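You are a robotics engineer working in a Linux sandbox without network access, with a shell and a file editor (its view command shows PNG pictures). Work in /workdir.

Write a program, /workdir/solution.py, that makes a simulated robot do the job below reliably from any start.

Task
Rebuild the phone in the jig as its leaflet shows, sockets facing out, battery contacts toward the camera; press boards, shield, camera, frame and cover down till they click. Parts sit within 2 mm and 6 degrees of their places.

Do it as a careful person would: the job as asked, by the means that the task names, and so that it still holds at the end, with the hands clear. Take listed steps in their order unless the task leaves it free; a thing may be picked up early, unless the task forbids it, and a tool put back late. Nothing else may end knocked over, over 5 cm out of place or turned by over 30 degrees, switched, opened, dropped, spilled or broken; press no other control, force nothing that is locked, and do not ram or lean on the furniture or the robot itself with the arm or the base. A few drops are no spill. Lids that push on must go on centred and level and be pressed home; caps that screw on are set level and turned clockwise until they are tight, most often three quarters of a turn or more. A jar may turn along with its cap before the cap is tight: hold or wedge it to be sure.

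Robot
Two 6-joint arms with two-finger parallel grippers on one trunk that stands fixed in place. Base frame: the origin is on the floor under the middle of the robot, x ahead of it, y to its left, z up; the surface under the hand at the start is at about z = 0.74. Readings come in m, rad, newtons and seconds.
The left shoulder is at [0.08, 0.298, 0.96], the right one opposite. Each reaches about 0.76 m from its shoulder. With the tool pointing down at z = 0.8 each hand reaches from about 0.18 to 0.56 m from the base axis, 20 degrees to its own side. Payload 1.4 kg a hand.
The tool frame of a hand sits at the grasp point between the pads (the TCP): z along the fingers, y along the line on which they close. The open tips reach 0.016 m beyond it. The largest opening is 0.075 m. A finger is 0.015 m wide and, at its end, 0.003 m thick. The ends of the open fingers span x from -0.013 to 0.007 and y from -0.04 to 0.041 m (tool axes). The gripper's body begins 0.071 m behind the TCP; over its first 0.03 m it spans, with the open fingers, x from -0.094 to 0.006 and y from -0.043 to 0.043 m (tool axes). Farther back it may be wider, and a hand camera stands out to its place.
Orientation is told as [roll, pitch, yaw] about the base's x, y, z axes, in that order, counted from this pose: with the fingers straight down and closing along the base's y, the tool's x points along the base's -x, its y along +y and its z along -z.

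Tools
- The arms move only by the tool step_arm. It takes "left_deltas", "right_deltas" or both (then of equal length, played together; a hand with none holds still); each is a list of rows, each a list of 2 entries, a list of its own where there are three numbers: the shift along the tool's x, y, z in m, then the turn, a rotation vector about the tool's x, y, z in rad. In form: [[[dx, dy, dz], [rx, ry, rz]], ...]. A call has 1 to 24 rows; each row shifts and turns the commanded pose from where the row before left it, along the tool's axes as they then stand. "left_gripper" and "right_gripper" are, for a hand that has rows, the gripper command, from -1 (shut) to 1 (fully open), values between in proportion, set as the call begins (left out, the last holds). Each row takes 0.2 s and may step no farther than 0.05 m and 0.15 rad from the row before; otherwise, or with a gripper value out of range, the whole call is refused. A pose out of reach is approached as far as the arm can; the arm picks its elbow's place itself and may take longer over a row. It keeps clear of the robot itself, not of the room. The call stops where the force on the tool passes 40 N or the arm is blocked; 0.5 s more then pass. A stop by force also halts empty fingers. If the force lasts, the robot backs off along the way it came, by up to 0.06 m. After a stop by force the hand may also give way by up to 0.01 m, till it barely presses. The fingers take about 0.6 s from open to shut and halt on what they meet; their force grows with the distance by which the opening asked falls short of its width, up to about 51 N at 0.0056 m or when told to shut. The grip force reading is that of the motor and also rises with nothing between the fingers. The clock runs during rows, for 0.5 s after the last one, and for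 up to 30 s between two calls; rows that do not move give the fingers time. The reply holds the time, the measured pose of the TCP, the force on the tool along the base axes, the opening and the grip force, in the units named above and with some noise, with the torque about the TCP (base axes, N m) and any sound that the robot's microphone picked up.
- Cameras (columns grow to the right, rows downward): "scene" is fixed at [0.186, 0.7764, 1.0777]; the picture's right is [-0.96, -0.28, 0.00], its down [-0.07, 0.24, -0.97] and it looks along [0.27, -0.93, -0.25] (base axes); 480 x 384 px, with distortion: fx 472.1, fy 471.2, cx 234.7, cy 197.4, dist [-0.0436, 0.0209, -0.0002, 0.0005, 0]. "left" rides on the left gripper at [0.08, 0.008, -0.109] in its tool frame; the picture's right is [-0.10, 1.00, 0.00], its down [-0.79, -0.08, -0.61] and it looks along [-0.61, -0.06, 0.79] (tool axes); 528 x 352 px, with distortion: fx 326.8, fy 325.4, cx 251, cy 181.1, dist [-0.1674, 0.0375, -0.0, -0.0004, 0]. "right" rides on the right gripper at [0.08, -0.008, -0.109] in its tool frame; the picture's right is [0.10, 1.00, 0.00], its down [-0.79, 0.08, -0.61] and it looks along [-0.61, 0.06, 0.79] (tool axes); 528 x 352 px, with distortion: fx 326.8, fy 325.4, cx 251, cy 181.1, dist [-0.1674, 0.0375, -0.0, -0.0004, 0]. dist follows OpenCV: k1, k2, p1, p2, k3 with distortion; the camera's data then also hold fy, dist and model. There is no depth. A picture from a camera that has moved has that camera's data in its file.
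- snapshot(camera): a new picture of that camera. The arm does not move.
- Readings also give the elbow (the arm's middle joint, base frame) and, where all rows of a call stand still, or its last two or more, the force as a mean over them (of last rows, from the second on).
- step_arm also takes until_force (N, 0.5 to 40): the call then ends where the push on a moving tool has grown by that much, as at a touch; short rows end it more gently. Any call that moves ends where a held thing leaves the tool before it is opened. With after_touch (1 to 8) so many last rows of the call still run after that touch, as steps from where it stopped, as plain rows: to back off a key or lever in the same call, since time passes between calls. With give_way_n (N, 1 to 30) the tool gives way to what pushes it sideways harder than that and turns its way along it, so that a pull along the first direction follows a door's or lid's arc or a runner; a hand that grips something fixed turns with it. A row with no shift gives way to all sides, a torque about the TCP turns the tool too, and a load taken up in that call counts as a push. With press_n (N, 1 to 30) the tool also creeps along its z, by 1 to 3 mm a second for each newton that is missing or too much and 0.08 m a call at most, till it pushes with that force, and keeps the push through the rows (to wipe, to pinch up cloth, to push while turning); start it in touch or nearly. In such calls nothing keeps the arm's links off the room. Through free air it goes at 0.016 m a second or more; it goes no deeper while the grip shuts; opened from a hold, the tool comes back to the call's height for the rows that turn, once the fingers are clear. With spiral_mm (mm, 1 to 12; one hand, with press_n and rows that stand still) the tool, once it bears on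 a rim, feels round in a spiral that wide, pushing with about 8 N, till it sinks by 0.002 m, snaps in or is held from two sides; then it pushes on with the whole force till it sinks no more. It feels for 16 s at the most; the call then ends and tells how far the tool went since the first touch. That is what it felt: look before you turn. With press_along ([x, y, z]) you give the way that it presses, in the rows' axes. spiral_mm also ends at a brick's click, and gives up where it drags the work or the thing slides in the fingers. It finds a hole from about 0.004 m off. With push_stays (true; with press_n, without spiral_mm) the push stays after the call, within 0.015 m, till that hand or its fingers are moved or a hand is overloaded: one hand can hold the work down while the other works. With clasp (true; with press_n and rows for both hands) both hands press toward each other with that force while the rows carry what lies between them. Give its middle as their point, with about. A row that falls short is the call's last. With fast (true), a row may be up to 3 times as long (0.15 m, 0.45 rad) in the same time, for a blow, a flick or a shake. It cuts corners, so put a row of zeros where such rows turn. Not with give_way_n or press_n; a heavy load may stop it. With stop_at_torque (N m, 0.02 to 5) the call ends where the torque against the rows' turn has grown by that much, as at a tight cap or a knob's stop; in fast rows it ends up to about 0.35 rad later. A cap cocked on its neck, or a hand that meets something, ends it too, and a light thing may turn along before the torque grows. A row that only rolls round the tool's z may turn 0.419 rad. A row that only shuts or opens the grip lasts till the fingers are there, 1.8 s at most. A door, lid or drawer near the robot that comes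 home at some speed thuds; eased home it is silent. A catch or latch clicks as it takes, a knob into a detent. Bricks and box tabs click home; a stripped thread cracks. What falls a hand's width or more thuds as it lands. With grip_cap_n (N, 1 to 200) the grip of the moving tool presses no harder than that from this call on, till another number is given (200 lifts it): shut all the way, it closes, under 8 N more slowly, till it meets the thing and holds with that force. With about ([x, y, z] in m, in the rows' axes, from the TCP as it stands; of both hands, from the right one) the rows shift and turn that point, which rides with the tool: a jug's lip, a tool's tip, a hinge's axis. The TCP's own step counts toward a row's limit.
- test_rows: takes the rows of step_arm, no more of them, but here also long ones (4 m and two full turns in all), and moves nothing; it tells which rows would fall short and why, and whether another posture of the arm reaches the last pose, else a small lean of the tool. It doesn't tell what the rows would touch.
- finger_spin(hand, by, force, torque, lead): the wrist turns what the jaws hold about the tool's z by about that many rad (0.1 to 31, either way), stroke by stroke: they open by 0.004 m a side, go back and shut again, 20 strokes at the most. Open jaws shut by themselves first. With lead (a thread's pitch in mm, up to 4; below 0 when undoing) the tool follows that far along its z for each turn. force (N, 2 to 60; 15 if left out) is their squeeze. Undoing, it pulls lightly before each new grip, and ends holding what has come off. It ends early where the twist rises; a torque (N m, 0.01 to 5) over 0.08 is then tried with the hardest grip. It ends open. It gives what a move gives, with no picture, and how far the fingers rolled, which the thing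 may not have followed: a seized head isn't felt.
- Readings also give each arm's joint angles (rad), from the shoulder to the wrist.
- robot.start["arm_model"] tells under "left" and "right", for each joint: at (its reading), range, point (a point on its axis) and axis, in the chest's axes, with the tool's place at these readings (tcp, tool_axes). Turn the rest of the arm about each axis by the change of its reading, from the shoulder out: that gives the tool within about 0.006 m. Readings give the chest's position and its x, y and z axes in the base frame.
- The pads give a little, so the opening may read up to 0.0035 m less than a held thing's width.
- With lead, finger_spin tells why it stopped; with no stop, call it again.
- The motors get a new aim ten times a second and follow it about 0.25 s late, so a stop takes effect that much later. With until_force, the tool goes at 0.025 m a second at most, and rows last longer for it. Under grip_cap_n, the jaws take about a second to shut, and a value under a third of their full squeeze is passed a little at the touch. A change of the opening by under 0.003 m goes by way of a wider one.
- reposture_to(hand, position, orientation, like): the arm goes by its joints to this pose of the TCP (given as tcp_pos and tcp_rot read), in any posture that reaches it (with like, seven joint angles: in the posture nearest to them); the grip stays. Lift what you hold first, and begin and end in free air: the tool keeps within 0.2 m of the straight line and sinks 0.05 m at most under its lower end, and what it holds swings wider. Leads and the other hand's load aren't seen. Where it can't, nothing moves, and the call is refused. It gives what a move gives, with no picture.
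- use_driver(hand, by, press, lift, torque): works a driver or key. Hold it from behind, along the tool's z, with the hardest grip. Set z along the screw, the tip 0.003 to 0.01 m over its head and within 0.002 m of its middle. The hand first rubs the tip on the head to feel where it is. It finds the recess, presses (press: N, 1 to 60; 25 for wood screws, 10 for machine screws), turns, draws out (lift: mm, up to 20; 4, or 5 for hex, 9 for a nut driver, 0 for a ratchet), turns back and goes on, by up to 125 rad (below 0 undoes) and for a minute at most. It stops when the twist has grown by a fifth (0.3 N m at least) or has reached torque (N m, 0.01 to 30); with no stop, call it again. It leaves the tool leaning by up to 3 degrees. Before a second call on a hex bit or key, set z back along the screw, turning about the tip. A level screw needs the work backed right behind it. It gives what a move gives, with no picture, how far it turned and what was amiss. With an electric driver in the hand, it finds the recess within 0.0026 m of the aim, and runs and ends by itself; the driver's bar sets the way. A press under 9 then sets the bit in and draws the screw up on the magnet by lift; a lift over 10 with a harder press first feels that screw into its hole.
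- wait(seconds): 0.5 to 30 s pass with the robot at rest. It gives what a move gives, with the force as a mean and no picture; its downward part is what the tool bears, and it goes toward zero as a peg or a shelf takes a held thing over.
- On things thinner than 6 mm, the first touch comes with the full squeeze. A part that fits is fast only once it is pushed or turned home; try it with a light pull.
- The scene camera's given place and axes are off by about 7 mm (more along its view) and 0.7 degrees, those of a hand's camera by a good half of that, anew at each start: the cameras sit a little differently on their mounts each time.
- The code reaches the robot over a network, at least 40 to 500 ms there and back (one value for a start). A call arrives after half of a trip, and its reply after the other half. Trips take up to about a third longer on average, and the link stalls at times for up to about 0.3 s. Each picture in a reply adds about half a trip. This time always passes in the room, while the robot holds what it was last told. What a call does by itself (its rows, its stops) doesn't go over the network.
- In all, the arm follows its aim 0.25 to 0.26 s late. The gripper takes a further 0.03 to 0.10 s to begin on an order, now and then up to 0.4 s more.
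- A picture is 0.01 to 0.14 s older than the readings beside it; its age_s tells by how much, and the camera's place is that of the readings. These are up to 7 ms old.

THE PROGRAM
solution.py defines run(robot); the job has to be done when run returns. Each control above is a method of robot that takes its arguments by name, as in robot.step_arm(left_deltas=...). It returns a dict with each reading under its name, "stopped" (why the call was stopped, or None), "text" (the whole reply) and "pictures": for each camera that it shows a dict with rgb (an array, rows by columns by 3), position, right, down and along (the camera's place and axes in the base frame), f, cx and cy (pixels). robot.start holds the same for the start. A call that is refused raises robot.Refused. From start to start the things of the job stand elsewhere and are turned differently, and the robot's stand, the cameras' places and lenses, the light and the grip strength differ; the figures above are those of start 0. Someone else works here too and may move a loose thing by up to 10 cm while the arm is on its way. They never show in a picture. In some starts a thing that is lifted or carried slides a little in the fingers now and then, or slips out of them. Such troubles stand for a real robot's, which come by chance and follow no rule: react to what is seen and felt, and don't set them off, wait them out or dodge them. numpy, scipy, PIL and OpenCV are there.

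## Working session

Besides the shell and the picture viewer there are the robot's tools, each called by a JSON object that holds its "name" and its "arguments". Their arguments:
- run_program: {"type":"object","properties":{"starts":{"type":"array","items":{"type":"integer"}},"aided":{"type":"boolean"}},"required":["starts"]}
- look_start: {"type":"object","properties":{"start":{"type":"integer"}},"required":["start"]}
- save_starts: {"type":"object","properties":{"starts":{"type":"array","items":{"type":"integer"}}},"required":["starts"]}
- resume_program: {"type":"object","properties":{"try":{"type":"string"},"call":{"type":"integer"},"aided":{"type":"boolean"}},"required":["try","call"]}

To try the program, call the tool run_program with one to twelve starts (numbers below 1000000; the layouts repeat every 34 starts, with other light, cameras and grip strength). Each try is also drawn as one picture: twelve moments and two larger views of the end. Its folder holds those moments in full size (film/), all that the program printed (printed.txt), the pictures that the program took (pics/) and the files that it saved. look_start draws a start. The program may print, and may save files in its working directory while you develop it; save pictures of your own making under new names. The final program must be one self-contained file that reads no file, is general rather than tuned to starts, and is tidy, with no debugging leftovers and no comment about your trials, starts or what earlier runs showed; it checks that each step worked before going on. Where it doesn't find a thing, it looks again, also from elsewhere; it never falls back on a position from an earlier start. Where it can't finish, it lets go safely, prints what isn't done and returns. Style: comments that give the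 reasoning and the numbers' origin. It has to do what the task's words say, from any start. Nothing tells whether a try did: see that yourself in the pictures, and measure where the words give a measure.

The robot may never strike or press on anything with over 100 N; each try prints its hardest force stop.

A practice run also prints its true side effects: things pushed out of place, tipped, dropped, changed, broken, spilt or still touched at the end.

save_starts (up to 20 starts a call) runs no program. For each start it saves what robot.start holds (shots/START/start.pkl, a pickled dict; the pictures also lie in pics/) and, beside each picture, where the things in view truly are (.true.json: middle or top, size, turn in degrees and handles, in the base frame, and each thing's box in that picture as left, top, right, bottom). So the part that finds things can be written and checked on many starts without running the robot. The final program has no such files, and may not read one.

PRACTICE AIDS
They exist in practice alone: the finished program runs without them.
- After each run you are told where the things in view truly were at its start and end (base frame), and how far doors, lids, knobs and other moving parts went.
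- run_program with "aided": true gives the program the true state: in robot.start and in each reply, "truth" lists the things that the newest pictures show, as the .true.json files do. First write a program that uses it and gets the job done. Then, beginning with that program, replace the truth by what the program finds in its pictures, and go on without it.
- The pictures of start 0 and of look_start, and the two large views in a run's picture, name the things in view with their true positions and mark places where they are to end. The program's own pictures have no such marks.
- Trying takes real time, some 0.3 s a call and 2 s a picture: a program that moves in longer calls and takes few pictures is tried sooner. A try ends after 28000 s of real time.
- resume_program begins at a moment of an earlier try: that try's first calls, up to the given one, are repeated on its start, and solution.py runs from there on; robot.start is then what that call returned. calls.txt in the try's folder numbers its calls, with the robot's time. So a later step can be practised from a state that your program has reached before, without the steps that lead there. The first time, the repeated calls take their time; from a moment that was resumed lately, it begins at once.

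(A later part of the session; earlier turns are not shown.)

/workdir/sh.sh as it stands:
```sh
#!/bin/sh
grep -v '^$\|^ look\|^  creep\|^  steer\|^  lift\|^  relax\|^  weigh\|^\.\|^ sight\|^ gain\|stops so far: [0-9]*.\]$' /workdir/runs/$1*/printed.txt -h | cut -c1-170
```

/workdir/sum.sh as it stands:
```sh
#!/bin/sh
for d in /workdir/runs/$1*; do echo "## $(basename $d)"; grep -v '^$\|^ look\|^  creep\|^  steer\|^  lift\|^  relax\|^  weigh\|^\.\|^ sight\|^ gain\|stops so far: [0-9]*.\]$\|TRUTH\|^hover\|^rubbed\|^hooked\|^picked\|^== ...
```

{"name": "run_program", "arguments": {"starts": [177,178,180,182,184,185,186,187,188,189,190,192], "aided": true}}

```text
start 177: the program ran to its end; ended at 959 s after 863 calls; force stops 0; side effects: none; picture: runs/075_start177/film.png
truly, at the start (base frame, m): blue earphone socket middle [0.509, 0.185, 0.756], turned -87.0 degrees; round gold buzzer motor middle [0.514, 0.089, 0.756], turned -87.0 degrees; black ringer speaker middle [0.467, 0.105, 0.756], turned -87.0 degrees; slim black battery middle [0.395, -0.159, 0.757], turned -19.0 degrees; teal logic board middle [0.563, 0.177, 0.756], turned -87.0 degrees; silver shield cover middle [0.584, 0.098, 0.753], turned -87.0 degrees; square camera module middle [0.512, 0.137, 0.758], turned -87.0 degrees; green port board middle [0.464, 0.168, 0.756], turned -87.0 degrees; white middle frame middle [0.507, -0.15, 0.755], turned -109.0 degrees; red back cover middle [0.475, -0.236, 0.755], turned -109.0 degrees; grey parts board middle [0.466, -0.184, 0.749], turned -109.0 degrees; stripped grey chassis middle [0.523, -0.002, 0.767], turned -90.0 degrees; white parts board middle [0.526, 0.129, 0.747], turned -87.0 degrees; cracked display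 middle [0.453, 0.403, 0.756], turned -90.0 degrees; black spares board middle [0.453, 0.403, 0.747], turned -90.0 degrees; red scrap tray middle [0.578, 0.388, 0.75], turned -90.0 degrees
truly, at the end (base frame, m): blue earphone socket middle [0.569, 0.015, 0.77], turned -90.0 degrees; round gold buzzer motor middle [0.569, -0.019, 0.77], turned -77.0 degrees; black ringer speaker middle [0.475, -0.016, 0.77], turned -91.0 degrees; slim black battery middle [0.507, 0.002, 0.77], turned -90.0 degrees; teal logic board middle [0.532, -0.002, 0.77], turned -90.0 degrees; silver shield cover middle [0.546, 0.009, 0.771], turned -90.0 degrees; green port board middle [0.475, 0.009, 0.77], turned -90.0 degrees; white middle frame middle [0.523, -0.002, 0.77], turned -90.0 degrees; red back cover middle [0.523, -0.002, 0.773], turned -90.0 degrees; grey parts board middle [0.466, -0.184, 0.749], turned -109.0 degrees; red scrap tray middle [0.578, 0.388, 0.75], turned -90.0 degrees; white parts board middle [0.526, 0.129, 0.747], turned -87.0 degrees

start 178: the program ran to its end; ended at 884 s after 716 calls; force stops 0; side effects: none; picture: runs/075_start178/film.png
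truly, at the start (base frame, m): blue earphone socket middle [0.479, 0.155, 0.756], turned -75.0 degrees; round gold buzzer motor middle [0.503, 0.062, 0.756], turned -75.0 degrees; black ringer speaker middle [0.454, 0.068, 0.756], turned -75.0 degrees; slim black battery middle [0.463, -0.228, 0.757], turned -5.0 degrees; teal logic board middle [0.534, 0.158, 0.756], turned -75.0 degrees; silver shield cover middle [0.57, 0.085, 0.753], turned -75.0 degrees; square camera module middle [0.491, 0.108, 0.758], turned -75.0 degrees; green port board middle [0.438, 0.129, 0.756], turned -75.0 degrees; white middle frame middle [0.569, -0.192, 0.755], turned -95.0 degrees; red back cover middle [0.559, -0.283, 0.755], turned -95.0 degrees; cracked display middle [0.453, 0.353, 0.756], turned -90.0 degrees; white parts board middle [0.507, 0.104, 0.747], turned -75.0 degrees; black spares board middle [0.453, 0.353, 0.747], turned -90.0 degrees; grey parts board middle [0.538, -0.235, 0.749], turned -95.0 degrees; stripped grey chassis middle [0.523, -0.052, 0.767], turned -90.0 degrees; red scrap tray middle [0.578, 0.338, 0.75], turned -90.0 degrees
truly, at the end (base frame, m): round gold buzzer motor middle [0.569, -0.069, 0.77], turned -90.0 degrees; black ringer speaker middle [0.474, -0.066, 0.77], turned -90.0 degrees; slim black battery middle [0.508, -0.048, 0.77], turned -90.0 degrees; teal logic board middle [0.532, -0.052, 0.77], turned -90.0 degrees; silver shield cover middle [0.546, -0.041, 0.771], turned -88.0 degrees; square camera module middle [0.569, -0.052, 0.771], turned -92.0 degrees; green port board middle [0.475, -0.041, 0.77], turned -90.0 degrees; white middle frame middle [0.523, -0.052, 0.77], turned -90.0 degrees; red back cover middle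 [0.523, -0.052, 0.773], turned -90.0 degrees; grey parts board middle [0.538, -0.235, 0.749], turned -95.0 degrees; red scrap tray middle [0.578, 0.338, 0.75], turned -90.0 degrees; white parts board middle [0.507, 0.104, 0.747], turned -75.0 degrees

start 180: the program ran to its end; ended at 960 s after 655 calls; force stops 0; side effects: none; picture: runs/075_start180/film.png
truly, at the start (base frame, m): blue earphone socket middle [0.394, 0.265, 0.756], turned -78.0 degrees; round gold buzzer motor middle [0.413, 0.171, 0.756], turned -78.0 degrees; black ringer speaker middle [0.364, 0.179, 0.756], turned -78.0 degrees; slim black battery middle [0.43, -0.114, 0.757], turned -21.0 degrees; teal logic board middle [0.448, 0.266, 0.756], turned -78.0 degrees; silver shield cover middle [0.48, 0.191, 0.753], turned -78.0 degrees; square camera module middle [0.403, 0.218, 0.758], turned -78.0 degrees; green port board middle [0.352, 0.242, 0.756], turned -78.0 degrees; white middle frame middle [0.543, -0.108, 0.755], turned -111.0 degrees; red back cover middle [0.508, -0.193, 0.755], turned -111.0 degrees; white parts board middle [0.419, 0.213, 0.747], turned -78.0 degrees; cracked display middle [0.453, 0.453, 0.756], turned -90.0 degrees; black spares board middle [0.453, 0.453, 0.747], turned -90.0 degrees; stripped grey chassis middle [0.523, 0.048, 0.767], turned -90.0 degrees; grey parts board middle [0.501, -0.141, 0.749], turned -111.0 degrees; red scrap tray middle [0.578, 0.438, 0.75], turned -90.0 degrees
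truly, at the end (base frame, m): round gold buzzer motor middle [0.569, 0.031, 0.77], turned -90.0 degrees; black ringer speaker middle [0.475, 0.034, 0.77], turned -90.0 degrees; slim black battery middle [0.507, 0.052, 0.77], turned -90.0 degrees; teal logic board middle [0.532, 0.048, 0.77], turned -90.0 degrees; silver shield cover middle [0.546, 0.059, 0.771], turned -87.0 degrees; square camera module middle [0.569, 0.048, 0.771], turned -89.0 degrees; green port board middle [0.475, 0.058, 0.77], turned -90.0 degrees; white middle frame middle [0.523, 0.048, 0.77], turned -90.0 degrees; red back cover middle [0.523, 0.048, 0.773], turned -89.0 degrees; white parts board middle [0.419, 0.213, 0.747], turned -78.0 degrees; cracked display middle [0.453, 0.453, 0.756], turned -90.0 degrees; black spares board middle [0.453, 0.453, 0.747], turned -90.0 degrees; grey parts board middle [0.501, -0.141, 0.749], turned -111.0 degrees; red scrap tray middle [0.578, 0.438, 0.75], turned -90.0 degrees

start 182: the program ran to its end; ended at 769 s after 743 calls; force stops 0; side effects: none; picture: runs/075_start182/film.png
truly, at the start (base frame, m): blue earphone socket middle [0.426, 0.176, 0.756], turned -76.0 degrees; round gold buzzer motor middle [0.45, 0.083, 0.756], turned -76.0 degrees; black ringer speaker middle [0.401, 0.089, 0.756], turned -76.0 degrees; slim black battery middle [0.393, -0.195, 0.757], turned -27.0 degrees; teal logic board middle [0.48, 0.179, 0.756], turned -76.0 degrees; silver shield cover middle [0.516, 0.106, 0.753], turned -76.0 degrees; square camera module middle [0.438, 0.129, 0.758], turned -76.0 degrees; green port board middle [0.385, 0.151, 0.756], turned -76.0 degrees; white middle frame middle [0.506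, -0.201, 0.755], turned -117.0 degrees; red back cover middle [0.462, -0.282, 0.755], turned -117.0 degrees; white parts board middle [0.453, 0.125, 0.747], turned -76.0 degrees; grey parts board middle [0.461, -0.23, 0.749], turned -117.0 degrees; cracked display middle [0.503, 0.353, 0.756], turned -90.0 degrees; black spares board middle [0.503, 0.353, 0.747], turned -90.0 degrees; stripped grey chassis middle [0.573, -0.052, 0.767], turned -90.0 degrees; red scrap tray middle [0.628, 0.338, 0.75], turned -90.0 degrees
truly, at the end (base frame, m): blue earphone socket middle [0.619, -0.035, 0.77], turned -90.0 degrees; round gold buzzer motor middle [0.619, -0.069, 0.77], turned -90.0 degrees; black ringer speaker middle [0.525, -0.066, 0.77], turned -90.0 degrees; teal logic board middle [0.582, -0.052, 0.77], turned -90.0 degrees; silver shield cover middle [0.596, -0.041, 0.771], turned -90.0 degrees; square camera module middle [0.619, -0.052, 0.771], turned -91.0 degrees; white middle frame middle [0.573, -0.052, 0.77], turned -90.0 degrees; red back cover middle [0.573, -0.052, 0.773], turned -90.0 degrees; grey parts board middle [0.461, -0.23, 0.749], turned -117.0 degrees; cracked display middle [0.503, 0.353, 0.756], turned -90.0 degrees; black spares board middle [0.503, 0.353, 0.747], turned -90.0 degrees; white parts board middle [0.453, 0.125, 0.747], turned -76.0 degrees; white key mat middle [0.534, 0.488, 0.778], turned -90.0 degrees; orange front cover middle [0.558, 0.488, 0.776], turned -90.0 degrees; green keypad phone body middle [0.558, 0.488, 0.771], turned -90.0 degrees; new display middle [0.582, 0.488, 0.776], turned -90.0 degrees

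start 184: the program ran to its end; ended at 193 s after 131 calls; force stops 0; side effects: none; picture: runs/075_start184/film.png
truly, at the start (base frame, m): blue earphone socket middle [0.454, 0.184, 0.756], turned -62.0 degrees; round gold buzzer motor middle [0.499, 0.099, 0.756], turned -62.0 degrees; black ringer speaker middle [0.45, 0.094, 0.756], turned -62.0 degrees; slim black battery middle [0.407, -0.221, 0.757], turned 8.0 degrees; teal logic board middle [0.506, 0.201, 0.756], turned -62.0 degrees; silver shield cover middle [0.558, 0.138, 0.753], turned -62.0 degrees; square camera module middle [0.476, 0.142, 0.758], turned -62.0 degrees; green port board middle [0.42, 0.15, 0.756], turned -62.0 degrees; white middle frame middle [0.502, -0.161, 0.755], turned -82.0 degrees; red back cover middle [0.513, -0.253, 0.755], turned -82.0 degrees; white parts board middle [0.492, 0.141, 0.747], turned -62.0 degrees; cracked display middle [0.503, 0.353, 0.756], turned -90.0 degrees; black spares board middle [0.503, 0.353, 0.747], turned -90.0 degrees; grey parts board middle [0.482, -0.211, 0.749], turned -82.0 degrees; stripped grey chassis middle [0.573, -0.052, 0.767], turned -90.0 degrees; red scrap tray middle [0.628, 0.338, 0.75], turned -90.0 degrees
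truly, at the end (base frame, m): blue earphone socket middle [0.454, 0.184, 0.756], turned -62.0 degrees; round gold buzzer motor middle [0.499, 0.1, 0.756], turned -62.0 degrees; black ringer speaker middle [0.45, 0.094, 0.756], turned -62.0 degrees; slim black battery middle [0.407, -0.221, 0.757], turned 8.0 degrees; silver shield cover middle [0.558, 0.138, 0.753], turned -62.0 degrees; square camera module middle [0.476, 0.142, 0.758], turned -62.0 degrees; green port board middle [0.42, 0.15, 0.756], turned -62.0 degrees; white middle frame middle [0.502, -0.161, 0.755], turned -82.0 degrees; red back cover middle [0.513, -0.253, 0.755], turned -82.0 degrees; white parts board middle [0.492, 0.141, 0.747], turned -62.0 degrees; stripped grey chassis middle [0.573, -0.052, 0.767], turned -90.0 degrees; red scrap tray middle [0.628, 0.338, 0.75], turned -90.0 degrees; cracked display middle [0.503, 0.353, 0.756], turned -90.0 degrees; black spares board middle [0.503, 0.353, 0.747], turned -90.0 degrees; phone rebuild leaflet middle [0.816, -0.032, 0.873], turned -100.0 degrees; grey parts board middle [0.482, -0.211, 0.749], turned -82.0 degrees

start 185: the program ran to its end; ended at 873 s after 689 calls; force stops 0; side effects: none; picture: runs/075_start185/film.png
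truly, at the start (base frame, m): blue earphone socket middle [0.465, 0.313, 0.756], turned -81.0 degrees; round gold buzzer motor middle [0.481, 0.219, 0.756], turned -81.0 degrees; black ringer speaker middle [0.432, 0.229, 0.756], turned -81.0 degrees; slim black battery middle [0.483, -0.062, 0.757], turned 7.0 degrees; teal logic board middle [0.519, 0.312, 0.756], turned -81.0 degrees; silver shield cover middle [0.549, 0.236, 0.753], turned -81.0 degrees; square camera module middle [0.473, 0.266, 0.758], turned -81.0 degrees; green port board middle [0.422, 0.292, 0.756], turned -81.0 degrees; white middle frame middle [0.579, -0.003, 0.755], turned -83.0 degrees; red back cover middle [0.589, -0.094, 0.755], turned -83.0 degrees; cracked display middle [0.503, 0.503, 0.756], turned -90.0 degrees; black spares board middle [0.503, 0.503, 0.747], turned -90.0 degrees; white key mat middle [0.534, 0.638, 0.778], turned -90.0 degrees; orange front cover middle [0.558, 0.638, 0.776], turned -90.0 degrees
truly, at the end (base frame, m): black ringer speaker middle [0.525, 0.084, 0.77], turned -90.0 degrees; slim black battery middle [0.557, 0.102, 0.77], turned -90.0 degrees; teal logic board middle [0.582, 0.098, 0.77], turned -90.0 degrees; square camera module middle [0.619, 0.098, 0.771], turned -90.0 degrees; white middle frame middle [0.573, 0.098, 0.77], turned -90.0 degrees; red back cover middle [0.573, 0.098, 0.773], turned -90.0 degrees; white parts board middle [0.488, 0.26, 0.747], turned -81.0 degrees; cracked display middle [0.503, 0.503, 0.756], turned -90.0 degrees; black spares board middle [0.503, 0.503, 0.747], turned -90.0 degrees

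start 186: the program ran to its end; ended at 964 s after 771 calls; force stops 0; side effects: none; picture: runs/075_start186/film.png
truly, at the start (base frame, m): blue earphone socket middle [0.446, 0.203, 0.756], turned -102.0 degrees; round gold buzzer motor middle [0.426, 0.11, 0.756], turned -102.0 degrees; black ringer speaker middle [0.385, 0.137, 0.756], turned -102.0 degrees; slim black battery middle [0.356, -0.185, 0.757], turned -13.0 degrees; teal logic board middle [0.496, 0.183, 0.756], turned -102.0 degrees; silver shield cover middle [0.496, 0.101, 0.753], turned -102.0 degrees; square camera module middle [0.436, 0.156, 0.758], turned -102.0 degrees; green port board middle [0.398, 0.199, 0.756], turned -102.0 degrees; white middle frame middle [0.467, -0.163, 0.755], turned -103.0 degrees; red back cover middle [0.444, -0.253, 0.755], turned -103.0 degrees; white parts board middle [0.448, 0.146, 0.747], turned -102.0 degrees; grey parts board middle [0.43, -0.202, 0.749], turned -103.0 degrees; cracked display middle [0.453, 0.353, 0.756], turned -90.0 degrees; black spares board middle [0.453, 0.353, 0.747], turned -90.0 degrees; stripped grey chassis middle [0.523, -0.052, 0.767], turned -90.0 degrees; red scrap tray middle [0.578, 0.338, 0.75], turned -90.0 degrees
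truly, at the end (base frame, m): blue earphone socket middle [0.569, -0.034, 0.77], turned -90.0 degrees; round gold buzzer motor middle [0.569, -0.069, 0.77], turned -64.0 degrees; black ringer speaker middle [0.475, -0.066, 0.77], turned -89.0 degrees; slim black battery middle [0.507, -0.048, 0.77], turned -90.0 degrees; teal logic board middle [0.532, -0.052, 0.77], turned -90.0 degrees; silver shield cover middle [0.546, -0.041, 0.771], turned -89.0 degrees; square camera module middle [0.569, -0.052, 0.771], turned -89.0 degrees; green port board middle [0.475, -0.042, 0.77], turned -90.0 degrees; white middle frame middle [0.523, -0.052, 0.77], turned -90.0 degrees; red back cover middle [0.523, -0.052, 0.773], turned -90.0 degrees; cracked display middle [0.453, 0.353, 0.756], turned -90.0 degrees; black spares board middle [0.453, 0.353, 0.747], turned -90.0 degrees; grey parts board middle [0.43, -0.202, 0.749], turned -103.0 degrees; white key mat middle [0.484, 0.488, 0.778], turned -90.0 degrees; orange front cover middle [0.508, 0.488, 0.776], turned -90.0 degrees; white parts board middle [0.448, 0.146, 0.747], turned -102.0 degrees

start 187: the program ran to its end; ended at 799 s after 704 calls; force stops 0; side effects: none; picture: runs/075_start187/film.png
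truly, at the start (base frame, m): blue earphone socket middle [0.465, 0.287, 0.756], turned -100.0 degrees; round gold buzzer motor middle [0.448, 0.192, 0.756], turned -100.0 degrees; black ringer speaker middle [0.406, 0.218, 0.756], turned -100.0 degrees; slim black battery middle [0.42, -0.136, 0.757], turned 14.0 degrees; teal logic board middle [0.516, 0.267, 0.756], turned -100.0 degrees; silver shield cover middle [0.518, 0.186, 0.753], turned -100.0 degrees; square camera module middle [0.456, 0.239, 0.758], turned -100.0 degrees; green port board middle [0.417, 0.281, 0.756], turned -100.0 degrees; white middle frame middle [0.51, -0.067, 0.755], turned -76.0 degrees; red back cover middle [0.529, -0.157, 0.755], turned -76.0 degrees; white parts board middle [0.469, 0.229, 0.747], turned -100.0 degrees; stripped grey chassis middle [0.523, 0.048, 0.767], turned -90.0 degrees; grey parts board middle [0.494, -0.118, 0.749], turned -76.0 degrees; cracked display middle [0.453, 0.453, 0.756], turned -90.0 degrees; black spares board middle [0.453, 0.453, 0.747], turned -90.0 degrees; red scrap tray middle [0.578, 0.438, 0.75], turned -90.0 degrees
truly, at the end (base frame, m): blue earphone socket middle [0.569, 0.066, 0.77], turned -90.0 degrees; round gold buzzer motor middle [0.569, 0.031, 0.77], turned -109.0 degrees; black ringer speaker middle [0.475, 0.034, 0.77], turned -90.0 degrees; slim black battery middle [0.507, 0.053, 0.77], turned -90.0 degrees; teal logic board middle [0.532, 0.048, 0.77], turned -90.0 degrees; silver shield cover middle [0.546, 0.059, 0.771], turned -91.0 degrees; green port board middle [0.475, 0.058, 0.77], turned -90.0 degrees; white middle frame middle [0.523, 0.048, 0.77], turned -90.0 degrees; red back cover middle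 [0.523, 0.048, 0.773], turned -90.0 degrees; white parts board middle [0.469, 0.229, 0.747], turned -100.0 degrees; grey parts board middle [0.494, -0.118, 0.749], turned -76.0 degrees; red scrap tray middle [0.578, 0.438, 0.75], turned -90.0 degrees

start 188: the program ran to its end; ended at 1128 s after 759 calls; force stops 0; side effects: none; picture: runs/075_start188/film.png
truly, at the start (base frame, m): blue earphone socket middle [0.572, 0.221, 0.756], turned -117.0 degrees; black ringer speaker middle [0.495, 0.173, 0.756], turned -117.0 degrees; slim black battery middle [0.445, -0.223, 0.757], turned 12.0 degrees; teal logic board middle [0.615, 0.188, 0.756], turned -117.0 degrees; silver shield cover middle [0.593, 0.109, 0.753], turned -117.0 degrees; square camera module middle [0.55, 0.178, 0.758], turned -117.0 degrees; green port board middle [0.524, 0.23, 0.756], turned -117.0 degrees; white middle frame middle [0.536, -0.156, 0.755], turned -78.0 degrees; red back cover middle [0.554, -0.246, 0.755], turned -78.0 degrees; cracked display middle [0.453, 0.403, 0.756], turned -90.0 degrees; black spares board middle [0.453, 0.403, 0.747], turned -90.0 degrees; white parts board middle [0.558, 0.165, 0.747], turned -117.0 degrees; stripped grey chassis middle [0.523, -0.002, 0.767], turned -90.0 degrees; red scrap tray middle [0.578, 0.388, 0.75], turned -90.0 degrees; white key mat middle [0.484, 0.538, 0.778], turned -90.0 degrees; grey parts board middle [0.519, -0.207, 0.749], turned -78.0 degrees
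truly, at the end (base frame, m): blue earphone socket middle [0.569, 0.015, 0.77], turned -90.0 degrees; round gold buzzer motor middle [0.569, -0.019, 0.77], turned -90.0 degrees; black ringer speaker middle [0.475, -0.016, 0.77], turned -91.0 degrees; slim black battery middle [0.507, 0.002, 0.77], turned -89.0 degrees; teal logic board middle [0.532, -0.002, 0.77], turned -90.0 degrees; silver shield cover middle [0.546, 0.009, 0.771], turned -87.0 degrees; green port board middle [0.475, 0.009, 0.77], turned -90.0 degrees; white middle frame middle [0.523, -0.002, 0.77], turned -90.0 degrees; red back cover middle [0.523, -0.002, 0.773], turned -90.0 degrees; cracked display middle [0.453, 0.403, 0.756], turned -90.0 degrees; black spares board middle [0.453, 0.403, 0.747], turned -90.0 degrees; white key mat middle [0.484, 0.538, 0.778], turned -90.0 degrees; grey parts board middle [0.519, -0.207, 0.749], turned -78.0 degrees; orange front cover middle [0.508, 0.538, 0.776], turned -90.0 degrees; green keypad phone body middle [0.508, 0.538, 0.771], turned -90.0 degrees; red scrap tray middle [0.578, 0.388, 0.75], turned -90.0 degrees

start 189: the program ran to its end; ended at 882 s after 630 calls; force stops 0; side effects: none; picture: runs/075_start189/film.png
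truly, at the start (base frame, m): blue earphone socket middle [0.49, 0.281, 0.756], turned -109.0 degrees; round gold buzzer motor middle [0.458, 0.19, 0.756], turned -109.0 degrees; black ringer speaker middle [0.421, 0.222, 0.756], turned -109.0 degrees; slim black battery middle [0.454, -0.132, 0.757], turned 9.0 degrees; teal logic board middle [0.537, 0.254, 0.756], turned -109.0 degrees; silver shield cover middle [0.526, 0.173, 0.753], turned -109.0 degrees; square camera module middle [0.474, 0.236, 0.758], turned -109.0 degrees; green port board middle [0.442, 0.283, 0.756], turned -109.0 degrees; white middle frame middle [0.549, -0.071, 0.755], turned -81.0 degrees; red back cover middle [0.561, -0.162, 0.755], turned -81.0 degrees; white parts board middle [0.485, 0.223, 0.747], turned -109.0 degrees; cracked display middle [0.453, 0.453, 0.756], turned -90.0 degrees; stripped grey chassis middle [0.523, 0.048, 0.767], turned -90.0 degrees; black spares board middle [0.453, 0.453, 0.747], turned -90.0 degrees; grey parts board middle [0.529, -0.121, 0.749], turned -81.0 degrees; red scrap tray middle [0.578, 0.438, 0.75], turned -90.0 degrees
truly, at the end (base frame, m): blue earphone socket middle [0.569, 0.065, 0.77], turned -90.0 degrees; round gold buzzer motor middle [0.569, 0.031, 0.77], turned -90.0 degrees; black ringer speaker middle [0.475, 0.033, 0.77], turned -90.0 degrees; slim black battery middle [0.507, 0.052, 0.77], turned -90.0 degrees; teal logic board middle [0.532, 0.048, 0.77], turned -90.0 degrees; silver shield cover middle [0.546, 0.059, 0.771], turned -91.0 degrees; square camera module middle [0.569, 0.048, 0.771], turned -90.0 degrees; green port board middle [0.475, 0.058, 0.77], turned -90.0 degrees; white middle frame middle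 [0.523, 0.048, 0.77], turned -90.0 degrees; red back cover middle [0.523, 0.048, 0.773], turned -90.0 degrees; cracked display middle [0.453, 0.453, 0.756], turned -90.0 degrees; black spares board middle [0.453, 0.453, 0.747], turned -90.0 degrees; white parts board middle [0.485, 0.223, 0.747], turned -109.0 degrees; white key mat middle [0.484, 0.588, 0.778], turned -90.0 degrees; orange front cover middle [0.508, 0.588, 0.776], turned -90.0 degrees; green keypad phone body middle [0.508, 0.588, 0.771], turned -90.0 degrees

start 190: the program ran to its end; ended at 914 s after 825 calls; force stops 0; side effects: none; picture: runs/075_start190/film.png
truly, at the start (base frame, m): blue earphone socket middle [0.518, 0.094, 0.756], turned -94.0 degrees; black ringer speaker middle [0.466, 0.02, 0.756], turned -94.0 degrees; slim black battery middle [0.373, -0.304, 0.757], turned 4.0 degrees; teal logic board middle [0.571, 0.08, 0.756], turned -94.0 degrees; silver shield cover middle [0.581, -0.001, 0.753], turned -94.0 degrees; square camera module middle [0.515, 0.046, 0.758], turned -94.0 degrees; green port board middle [0.471, 0.084, 0.756], turned -94.0 degrees; white middle frame middle [0.472, -0.251, 0.755], turned -86.0 degrees; red back cover middle [0.477, -0.343, 0.755], turned -86.0 degrees; stripped grey chassis middle [0.523, -0.102, 0.767], turned -90.0 degrees; cracked display middle [0.453, 0.303, 0.756], turned -90.0 degrees; black spares board middle [0.453, 0.303, 0.747], turned -90.0 degrees; grey parts board middle [0.448, -0.298, 0.749], turned -86.0 degrees; white parts board middle [0.528, 0.037, 0.747], turned -94.0 degrees; red scrap tray middle [0.578, 0.288, 0.75], turned -90.0 degrees; white key mat middle [0.484,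 0.438, 0.778], turned -90.0 degrees
truly, at the end (base frame, m): blue earphone socket middle [0.57, -0.085, 0.77], turned -90.0 degrees; round gold buzzer motor middle [0.57, -0.119, 0.77], turned -97.0 degrees; black ringer speaker middle [0.476, -0.116, 0.77], turned -90.0 degrees; slim black battery middle [0.508, -0.098, 0.77], turned -90.0 degrees; teal logic board middle [0.532, -0.102, 0.77], turned -90.0 degrees; silver shield cover middle [0.555, -0.092, 0.772], turned -90.0 degrees; square camera module middle [0.569, -0.102, 0.771], turned -90.0 degrees; green port board middle [0.475, -0.092, 0.77], turned -89.0 degrees; white middle frame middle [0.524, -0.102, 0.771], turned -90.0 degrees; red back cover middle [0.524, -0.102, 0.774], turned -90.0 degrees; grey parts board middle [0.448, -0.298, 0.749], turned -86.0 degrees; red scrap tray middle [0.578, 0.288, 0.75], turned -90.0 degrees; stripped grey chassis middle [0.523, -0.102, 0.767], turned -90.0 degrees

start 192: the program ran to its end; ended at 693 s after 631 calls; force stops 0; side effects: none; picture: runs/075_start192/film.png
truly, at the start (base frame, m): blue earphone socket middle [0.44, 0.225, 0.756], turned -85.0 degrees; round gold buzzer motor middle [0.448, 0.129, 0.756], turned -85.0 degrees; black ringer speaker middle [0.4, 0.143, 0.756], turned -85.0 degrees; slim black battery middle [0.357, -0.171, 0.757], turned 7.0 degrees; teal logic board middle [0.494, 0.219, 0.756], turned -85.0 degrees; silver shield cover middle [0.517, 0.141, 0.753], turned -85.0 degrees; square camera module middle [0.444, 0.177, 0.758], turned -85.0 degrees; green port board middle [0.395, 0.207, 0.756], turned -85.0 degrees; white middle frame middle [0.454, -0.113, 0.755], turned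 -83.0 degrees; red back cover middle [0.463, -0.204, 0.755], turned -83.0 degrees; white parts board middle [0.458, 0.17, 0.747], turned -85.0 degrees; grey parts board middle [0.432, -0.162, 0.749], turned -83.0 degrees; cracked display middle [0.453, 0.403, 0.756], turned -90.0 degrees; black spares board middle [0.453, 0.403, 0.747], turned -90.0 degrees; stripped grey chassis middle [0.523, -0.002, 0.767], turned -90.0 degrees; red scrap tray middle [0.578, 0.388, 0.75], turned -90.0 degrees
truly, at the end (base frame, m): round gold buzzer motor middle [0.569, -0.019, 0.77], turned -97.0 degrees; black ringer speaker middle [0.475, -0.016, 0.77], turned -90.0 degrees; slim black battery middle [0.507, 0.002, 0.77], turned -90.0 degrees; teal logic board middle [0.532, -0.002, 0.77], turned -90.0 degrees; silver shield cover middle [0.546, 0.009, 0.771], turned -89.0 degrees; green port board middle [0.475, 0.008, 0.77], turned -90.0 degrees; white middle frame middle [0.523, -0.002, 0.77], turned -90.0 degrees; red back cover middle [0.523, -0.002, 0.773], turned -90.0 degrees; cracked display middle [0.453, 0.403, 0.756], turned -90.0 degrees; black spares board middle [0.453, 0.403, 0.747], turned -90.0 degrees; grey parts board middle [0.432, -0.162, 0.749], turned -83.0 degrees; white parts board middle [0.458, 0.17, 0.747], turned -85.0 degrees; red scrap tray middle [0.578, 0.388, 0.75], turned -90.0 degrees
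```

```bash
cd /workdir; ./sum.sh 075
```

```text
## 075_start177
pick[6] logic l35 snap[60] OK:logic; pick[71] shield l30 snap[127] pop[135] OK:shield; Something has popped; pressing the logic again. snap[177] pick[180] buzzer l40 OK:buzzer 0.6,6.6; pick[274] camera l35 snap[333] OK:camera; OK:buzzer 0.1,6.8; pick[351] earphone l40 TAMP[374] OK:buzzer 0.6,0.6; OK:earphone 0.4,0.9; pick[442] port l20 snap[469] OK:port; pick[478] speaker l20 OK:speaker 0.2,0.3; pick[544] frame r25 NUDGE[622] snap[642] OK:frame; pick[650] battery r20 no good hold of the battery RECOVER[675] 47.0 pick[678] battery r20 OK:battery 1.4,0.4; pick[762] cover r25 snap[852] OK:cover; POPPED 0 missing [] END calls 863 real 1113 
## 075_start178
pick[6] logic l40 snap[41] OK:logic; pick[49] shield l40 NUDGE[89] snap[98] OK:shield; pick[106] buzzer r30 OK:buzzer 0.3,6.8; pick[207] camera r35 snap[263] OK:camera; OK:buzzer 0.3,6.7; pick[277] earphone r45 TAMP[294] OK:buzzer 0.5,0.4; OK:earphone 0.2,0.7; pick[364] port l25 snap[411] OK:port; pick[420] speaker r20 OK:speaker 0.4,0.4; pick[499] frame r20 NUDGE[581] snap[602] OK:frame; pick[611] battery r20 OK:battery 1.0,0.7; pick[650] cover r20 snap[706] OK:cover; POPPED 0 missing [] END calls 716 real 975 
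## 075_start180
pick[6] logic l25 snap[36] OK:logic; pick[45] shield l25 NUDGE[87] snap[105] OK:shield; pick[113] buzzer l30 OK:buzzer 0.1,6.6; pick[190] camera l30 snap[233] OK:camera; OK:buzzer 0.1,6.6; pick[246] earphone l30 TAMP[262] OK:buzzer 0.6,0.5; OK:earphone 0.5,0.4; pick[314] port l20 snap[344] OK:port; pick[353] speaker l20 OK:speaker 0.4,0.2; pick[411] frame r35 NUDGE[482] snap[499] OK:frame; pick[508] battery r35 OK:battery 0.5,1.5; pick[564] cover r35 snap[644] OK:cover; POPPED 0 missing [] END calls 655 real 1048 
## 075_start182
pick[6] logic r50 snap[47] OK:logic; pick[56] shield r40 NUDGE[102] pick[135] shield r35 no good hold of the shield RECOVER[148] 23.8 pick[152] shield r35 snap[192] pop[194] snap[195] OK:shield; pick[203] buzzer r35 OK:buzzer 0.4,0.2; pick[255] camera r40 snap[304] OK:camera; OK:buzzer 0.3,0.2; pick[317] earphone r40 TAMP[331] OK:buzzer 0.5,0.7; OK:earphone 0.3,0.6; pick[389] port r30 snap[426] OK:port; pick[435] speaker r20 OK:speaker 0.4,0.1; pick[498] frame r30 NUDGE[563] snap[580] OK:frame; pick[589] battery r25 OK:battery 0.3,0.8; pick[629] cover r30 snap[732] OK:cover; POPPED 0 missing [] END calls 743 real 938 
## 075_start184
pick[6] logic l50 snap[60] OK:logic; pick[69] shield l45 the shield is not where it was RECOVER[85] 28.2 SEARCH[89] FOUND[91] [553.8 140.5 754.2  -0.3   0.8 -58.9] pick[91] shield l45 the shield is not where it was RECOVER[102] 27.900000000000002 SEARCH[106] FOUND[118] [568.1 135.8 754.8   1.7   1.3 -58.6] pick[118] shield l45 the shield is not where it was RECOVER[131] 28.2 SEARCH[131] Traceback (most recent call last):   File "/workdir/devh.py", line 164, in main     if m: J.install(m[0])           ~~~~~~~~~^^^^^^   File "/workdir/devh.py", line 107, in g     r=f(self,*a,**k)   File "/workdir/prog.py",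 line 1861, in install     if not (self.bench.search(part) or self.bench.search(part)):             ~~~~~~~~~~~~~~~~~^^^^^^   File "/workdir/devh.py", line 107, in g     r=f(self,*a,**k)   File "/workdir/devh.py", line 106, in g     if before: before(self,*a,**k)                ~~~~~~^^^^^^^^^^^^^   File "/workdir/devh.py", line 140, in cnt2     if cnt2.n>MAXSEARCH: raise RuntimeError('too many searches')                          ^^^^^^^^^^^^^^^^^^^^^^^^^^^^^^^^^^^^^^^ RuntimeError: too many searches POPPED 0 missing ['shield', 'buzzer', 'camera', 'earphone', 'port', 'speaker', 'frame', 'battery', 'cover'] END calls 131 real 267 
## 075_start185
pick[3] logic l30 snap[46] OK:logic; pick[55] shield l25 NUDGE[103] snap[112] OK:shield; pick[120] buzzer l35 OK:buzzer 1.3,2.2; pick[183] camera l35 NUDGE[240] snap[252] OK:camera; OK:buzzer 0.6,6.8; pick[264] earphone l35 TAMP[282] OK:buzzer 0.6,0.5; OK:earphone 0.4,0.6; pick[343] port l20 snap[379] OK:port; pick[388] speaker l20 OK:speaker 0.5,0.2; pick[442] frame l35 NUDGE[514] snap[525] OK:frame; pick[534] battery left -90 25 OK:battery 0.4,1.4; pick[598] cover r50 snap[678] OK:cover; POPPED 0 missing [] END calls 689 real 982 
## 075_start186
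pick[6] logic l40 snap[45] OK:logic; pick[54] shield l35 NUDGE[89] snap[103] OK:shield; pick[112] buzzer r25 no good hold of the buzzer RECOVER[156] 18.599999999999998 pick[158] buzzer r25 the buzzer is not where it was RECOVER[161] 18.599999999999998 SEARCH[161] FOUND[164] [387.7 115.2 745.2  -1.6   1.7 -99.7] pick[164] buzzer r30 OK:buzzer 0.1,0.7; pick[265] camera l40 snap[317] OK:camera; OK:buzzer 0.1,6.5; pick[331] earphone l45 TAMP[349] OK:buzzer 0.7,0.2; OK:earphone 0.1,0.4; pick[424] port l20 snap[453] OK:port; pick[462] speaker l25 OK:speaker 0.5,0.1; pick[515] frame r20 NUDGE[603] snap[621] OK:frame; pick[630] battery r20 OK:battery 1.1,0.9; pick[687] cover r20 snap[759] OK:cover; POPPED 0 missing [] END calls 771 real 1070 
## 075_start187
pick[6] logic l30 snap[40] OK:logic; pick[49] shield l25 NUDGE[109] snap[121] OK:shield; pick[130] buzzer l35 pick[196] buzzer l35 OK:buzzer 0.1,6.4; pick[237] camera l30 snap[275] OK:camera; OK:buzzer 0.3,6.4; pick[288] earphone l35 TAMP[305] OK:buzzer 0.5,0.5; OK:earphone 0.4,0.9; pick[379] port l20 snap[412] OK:port; pick[421] speaker l20 OK:speaker 0.2,0.4; pick[459] frame r30 NUDGE[528] snap[541] OK:frame; pick[550] battery r30 OK:battery 0.8,0.8; pick[588] cover r35 the cover does not go on RECOVER[638] 58.0 snap[693] OK:cover; POPPED 0 missing [] END calls 704 real 962 
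## 075_start188
pick[6] logic l35 snap[50] OK:logic; pick[61] shield l30 NUDGE[119] snap[134] OK:shield; pick[143] buzzer l40 OK:buzzer 0.1,6.6; pick[204] camera l40 snap[263] OK:camera; OK:buzzer 0.2,6.6; pick[286] earphone l40 TAMP[336] OK:buzzer 0.6,0.5; OK:earphone 0.5,0.7; pick[419] port l20 snap[464] OK:port; pick[472] speaker l20 OK:speaker 0.2,0.5; pick[520] frame r25 NUDGE[595] snap[613] OK:frame; pick[621] battery r20 OK:battery 0.3,1.2; pick[676] cover r25 snap[749] OK:cover; POPPED 0 missing [] END calls 759 real 1192 
## 075_start189
pick[3] logic l25 snap[30] OK:logic; pick[39] shield l20 NUDGE[94] snap[103] OK:shield; pick[114] buzzer l30 OK:buzzer 0.2,6.6; pick[171] camera l30 snap[201] OK:camera; OK:buzzer 0.2,6.5; pick[214] earphone l30 TAMP[229] OK:buzzer 0.6,0.8; OK:earphone 0.2,0.6; pick[297] port l20 snap[333] OK:port; pick[342] speaker l20 OK:speaker 0.3,0.4; pick[414] frame r35 NUDGE[482] snap[493] OK:frame; pick[502] battery r35 OK:battery 0.2,1.7; pick[540] cover r35 snap[619] OK:cover; POPPED 0 missing [] END calls 630 real 994 
## 075_start190
pick[6] logic r50 snap[43] OK:logic; pick[52] shield r40 NUDGE[90] NUDGE[121] The shield is down, and must have clicked before. OK:shield; pick[147] buzzer r25 OK:buzzer 0.2,6.6; pick[207] camera r35 snap[240] OK:camera; OK:buzzer 0.2,6.5; pick[253] earphone r50 TAMP[286] OK:buzzer 0.5,0.6; OK:earphone 0.1,0.4; pick[338] port l30 snap[370] OK:port; pick[380] speaker r20 OK:speaker 0.5,0.2; pick[455] frame r20 NUDGE[534] snap, pop[558] pop[559] OK:frame; Something has popped; pressing the camera again. Something has popped; pressing the frame again. snap[611] pick[616] battery r20 OK:battery 1.1,0.6; Something has popped; pressing the camera again. Something has popped; pressing the frame again. snap[715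] pop, pop[716] snap[717] pick[720] cover r20 snap, pop[787] pop[789] OK:cover; Something has popped; pressing the cover again. snap[817] snap[818] POPPED 1 missing [] END calls 825 real 1075 
## 075_start192
pick[6] logic l30 snap[35] OK:logic; pick[43] shield l25 snap[82] pop[84] OK:shield; The shield has popped out. NUDGE[100] snap[112] OK:shield; pick[120] buzzer r30 OK:buzzer 0.3,0.6; pick[176] camera l35 snap[208] OK:camera; OK:buzzer 0.1,6.4; pick[221] earphone l35 TAMP[242] OK:buzzer 0.6,0.5; OK:earphone 0.4,0.2; pick[301] port l20 snap[331] OK:port; pick[340] speaker l20 OK:speaker 0.1,0.3; pick[391] frame r25 NUDGE[446] snap[464] OK:frame; pick[473] battery r20 OK:battery 0.2,2.8; pick[543] cover r25 snap[619] OK:cover; POPPED 0 missing [] END calls 631 real 854 
```

```bash
cd /workdir; cat runs/075*/printed.txt | grep -o 'lag[0-9.]*' | sed 's/lag//' | python3 -c "
import sys,numpy as np
a=np.array([float(x) for x in sys.stdin]); print(len(a),np.percentile(a,[5,50,90,99,100]))"; ./sh.sh 075_start184 | tail -60
```

```text
1594 [0.2 0.5 1.1 1.4 1.7]
===== logic board
pick[6] logic board left 0 50
picked[46] tip [0.1 0.8 1.3] rot [-0.7 -0.2 -0.2] 15.0
hover[56]  edge [-0.4 -0.3  3.  -0.6 -0.1 -0.6] F [-0.8  0.9  1.4] tips [12.9 15.5  1.6] 15.0
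   [60] t=79.3  ['heard: snap']
rubbed[60]  edge [ 0.5 -0.4  0.7 -0.5 -0.6 -0.2] F [-0.5  0.6  0.7] tips [12.9 15.5  1.6] 15.0
INSPECT[69] logic board [-0.2  0.5 -0.4 -0.9 -1.2 -1.1] sd [0.2 0.2 0.2 0.2 0.2 0.3] True 0
   TRUTH[69] logic board xy [-0.   0.2] yaw 0.0 tilt 0 [0.768, 0.772] chassis [0.573, -0.052, 0.767] -90.0
The logic board has clicked in.
===== shield
pick[69] shield left 0 45
the shield is not where it was
RECOVER[85] 28.2
   TRUTH[85] shield xy [-179.   -38.6] yaw 28.0 tilt 0 [0.752, 0.755] chassis [0.573, -0.052, 0.767] -90.0
SEARCH[89]
FOUND[91] [553.8 140.5 754.2  -0.3   0.8 -58.9]
   TRUTH[91] shield xy [-179.   -38.6] yaw 28.0 tilt 0 [0.752, 0.755] chassis [0.573, -0.052, 0.767] -90.0
pick[91] shield left 0 45
the shield is not where it was
RECOVER[102] 27.900000000000002
   TRUTH[102] shield xy [-179.   -38.6] yaw 28.0 tilt 0 [0.752, 0.755] chassis [0.573, -0.052, 0.767] -90.0
SEARCH[106]
FOUND[118] [568.1 135.8 754.8   1.7   1.3 -58.6]
   TRUTH[118] shield xy [-179.   -38.6] yaw 28.0 tilt 0 [0.752, 0.755] chassis [0.573, -0.052, 0.767] -90.0
pick[118] shield left 0 45
the shield is not where it was
RECOVER[131] 28.2
   TRUTH[131] shield xy [-179.   -38.6] yaw 28.0 tilt 0 [0.752, 0.755] chassis [0.573, -0.052, 0.767] -90.0
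SEARCH[131]
Traceback (most recent call last):
  File "/workdir/devh.py", line 164, in main
    if m: J.install(m[0])
          ~~~~~~~~~^^^^^^
  File "/workdir/devh.py", line 107, in g
    r=f(self,*a,**k)
  File "/workdir/prog.py", line 1861, in install
    if not (self.bench.search(part) or self.bench.search(part)):
            ~~~~~~~~~~~~~~~~~^^^^^^
  File "/workdir/devh.py", line 107, in g
    r=f(self,*a,**k)
  File "/workdir/devh.py", line 106, in g
    if before: before(self,*a,**k)
               ~~~~~~^^^^^^^^^^^^^
  File "/workdir/devh.py", line 140, in cnt2
    if cnt2.n>MAXSEARCH: raise RuntimeError('too many searches')
                         ^^^^^^^^^^^^^^^^^^^^^^^^^^^^^^^^^^^^^^^
RuntimeError: too many searches
POPPED 0 missing ['shield', 'buzzer', 'camera', 'earphone socket', 'port board', 'speaker', 'frame', 'battery', 'cover']
END calls 131 real 267
```

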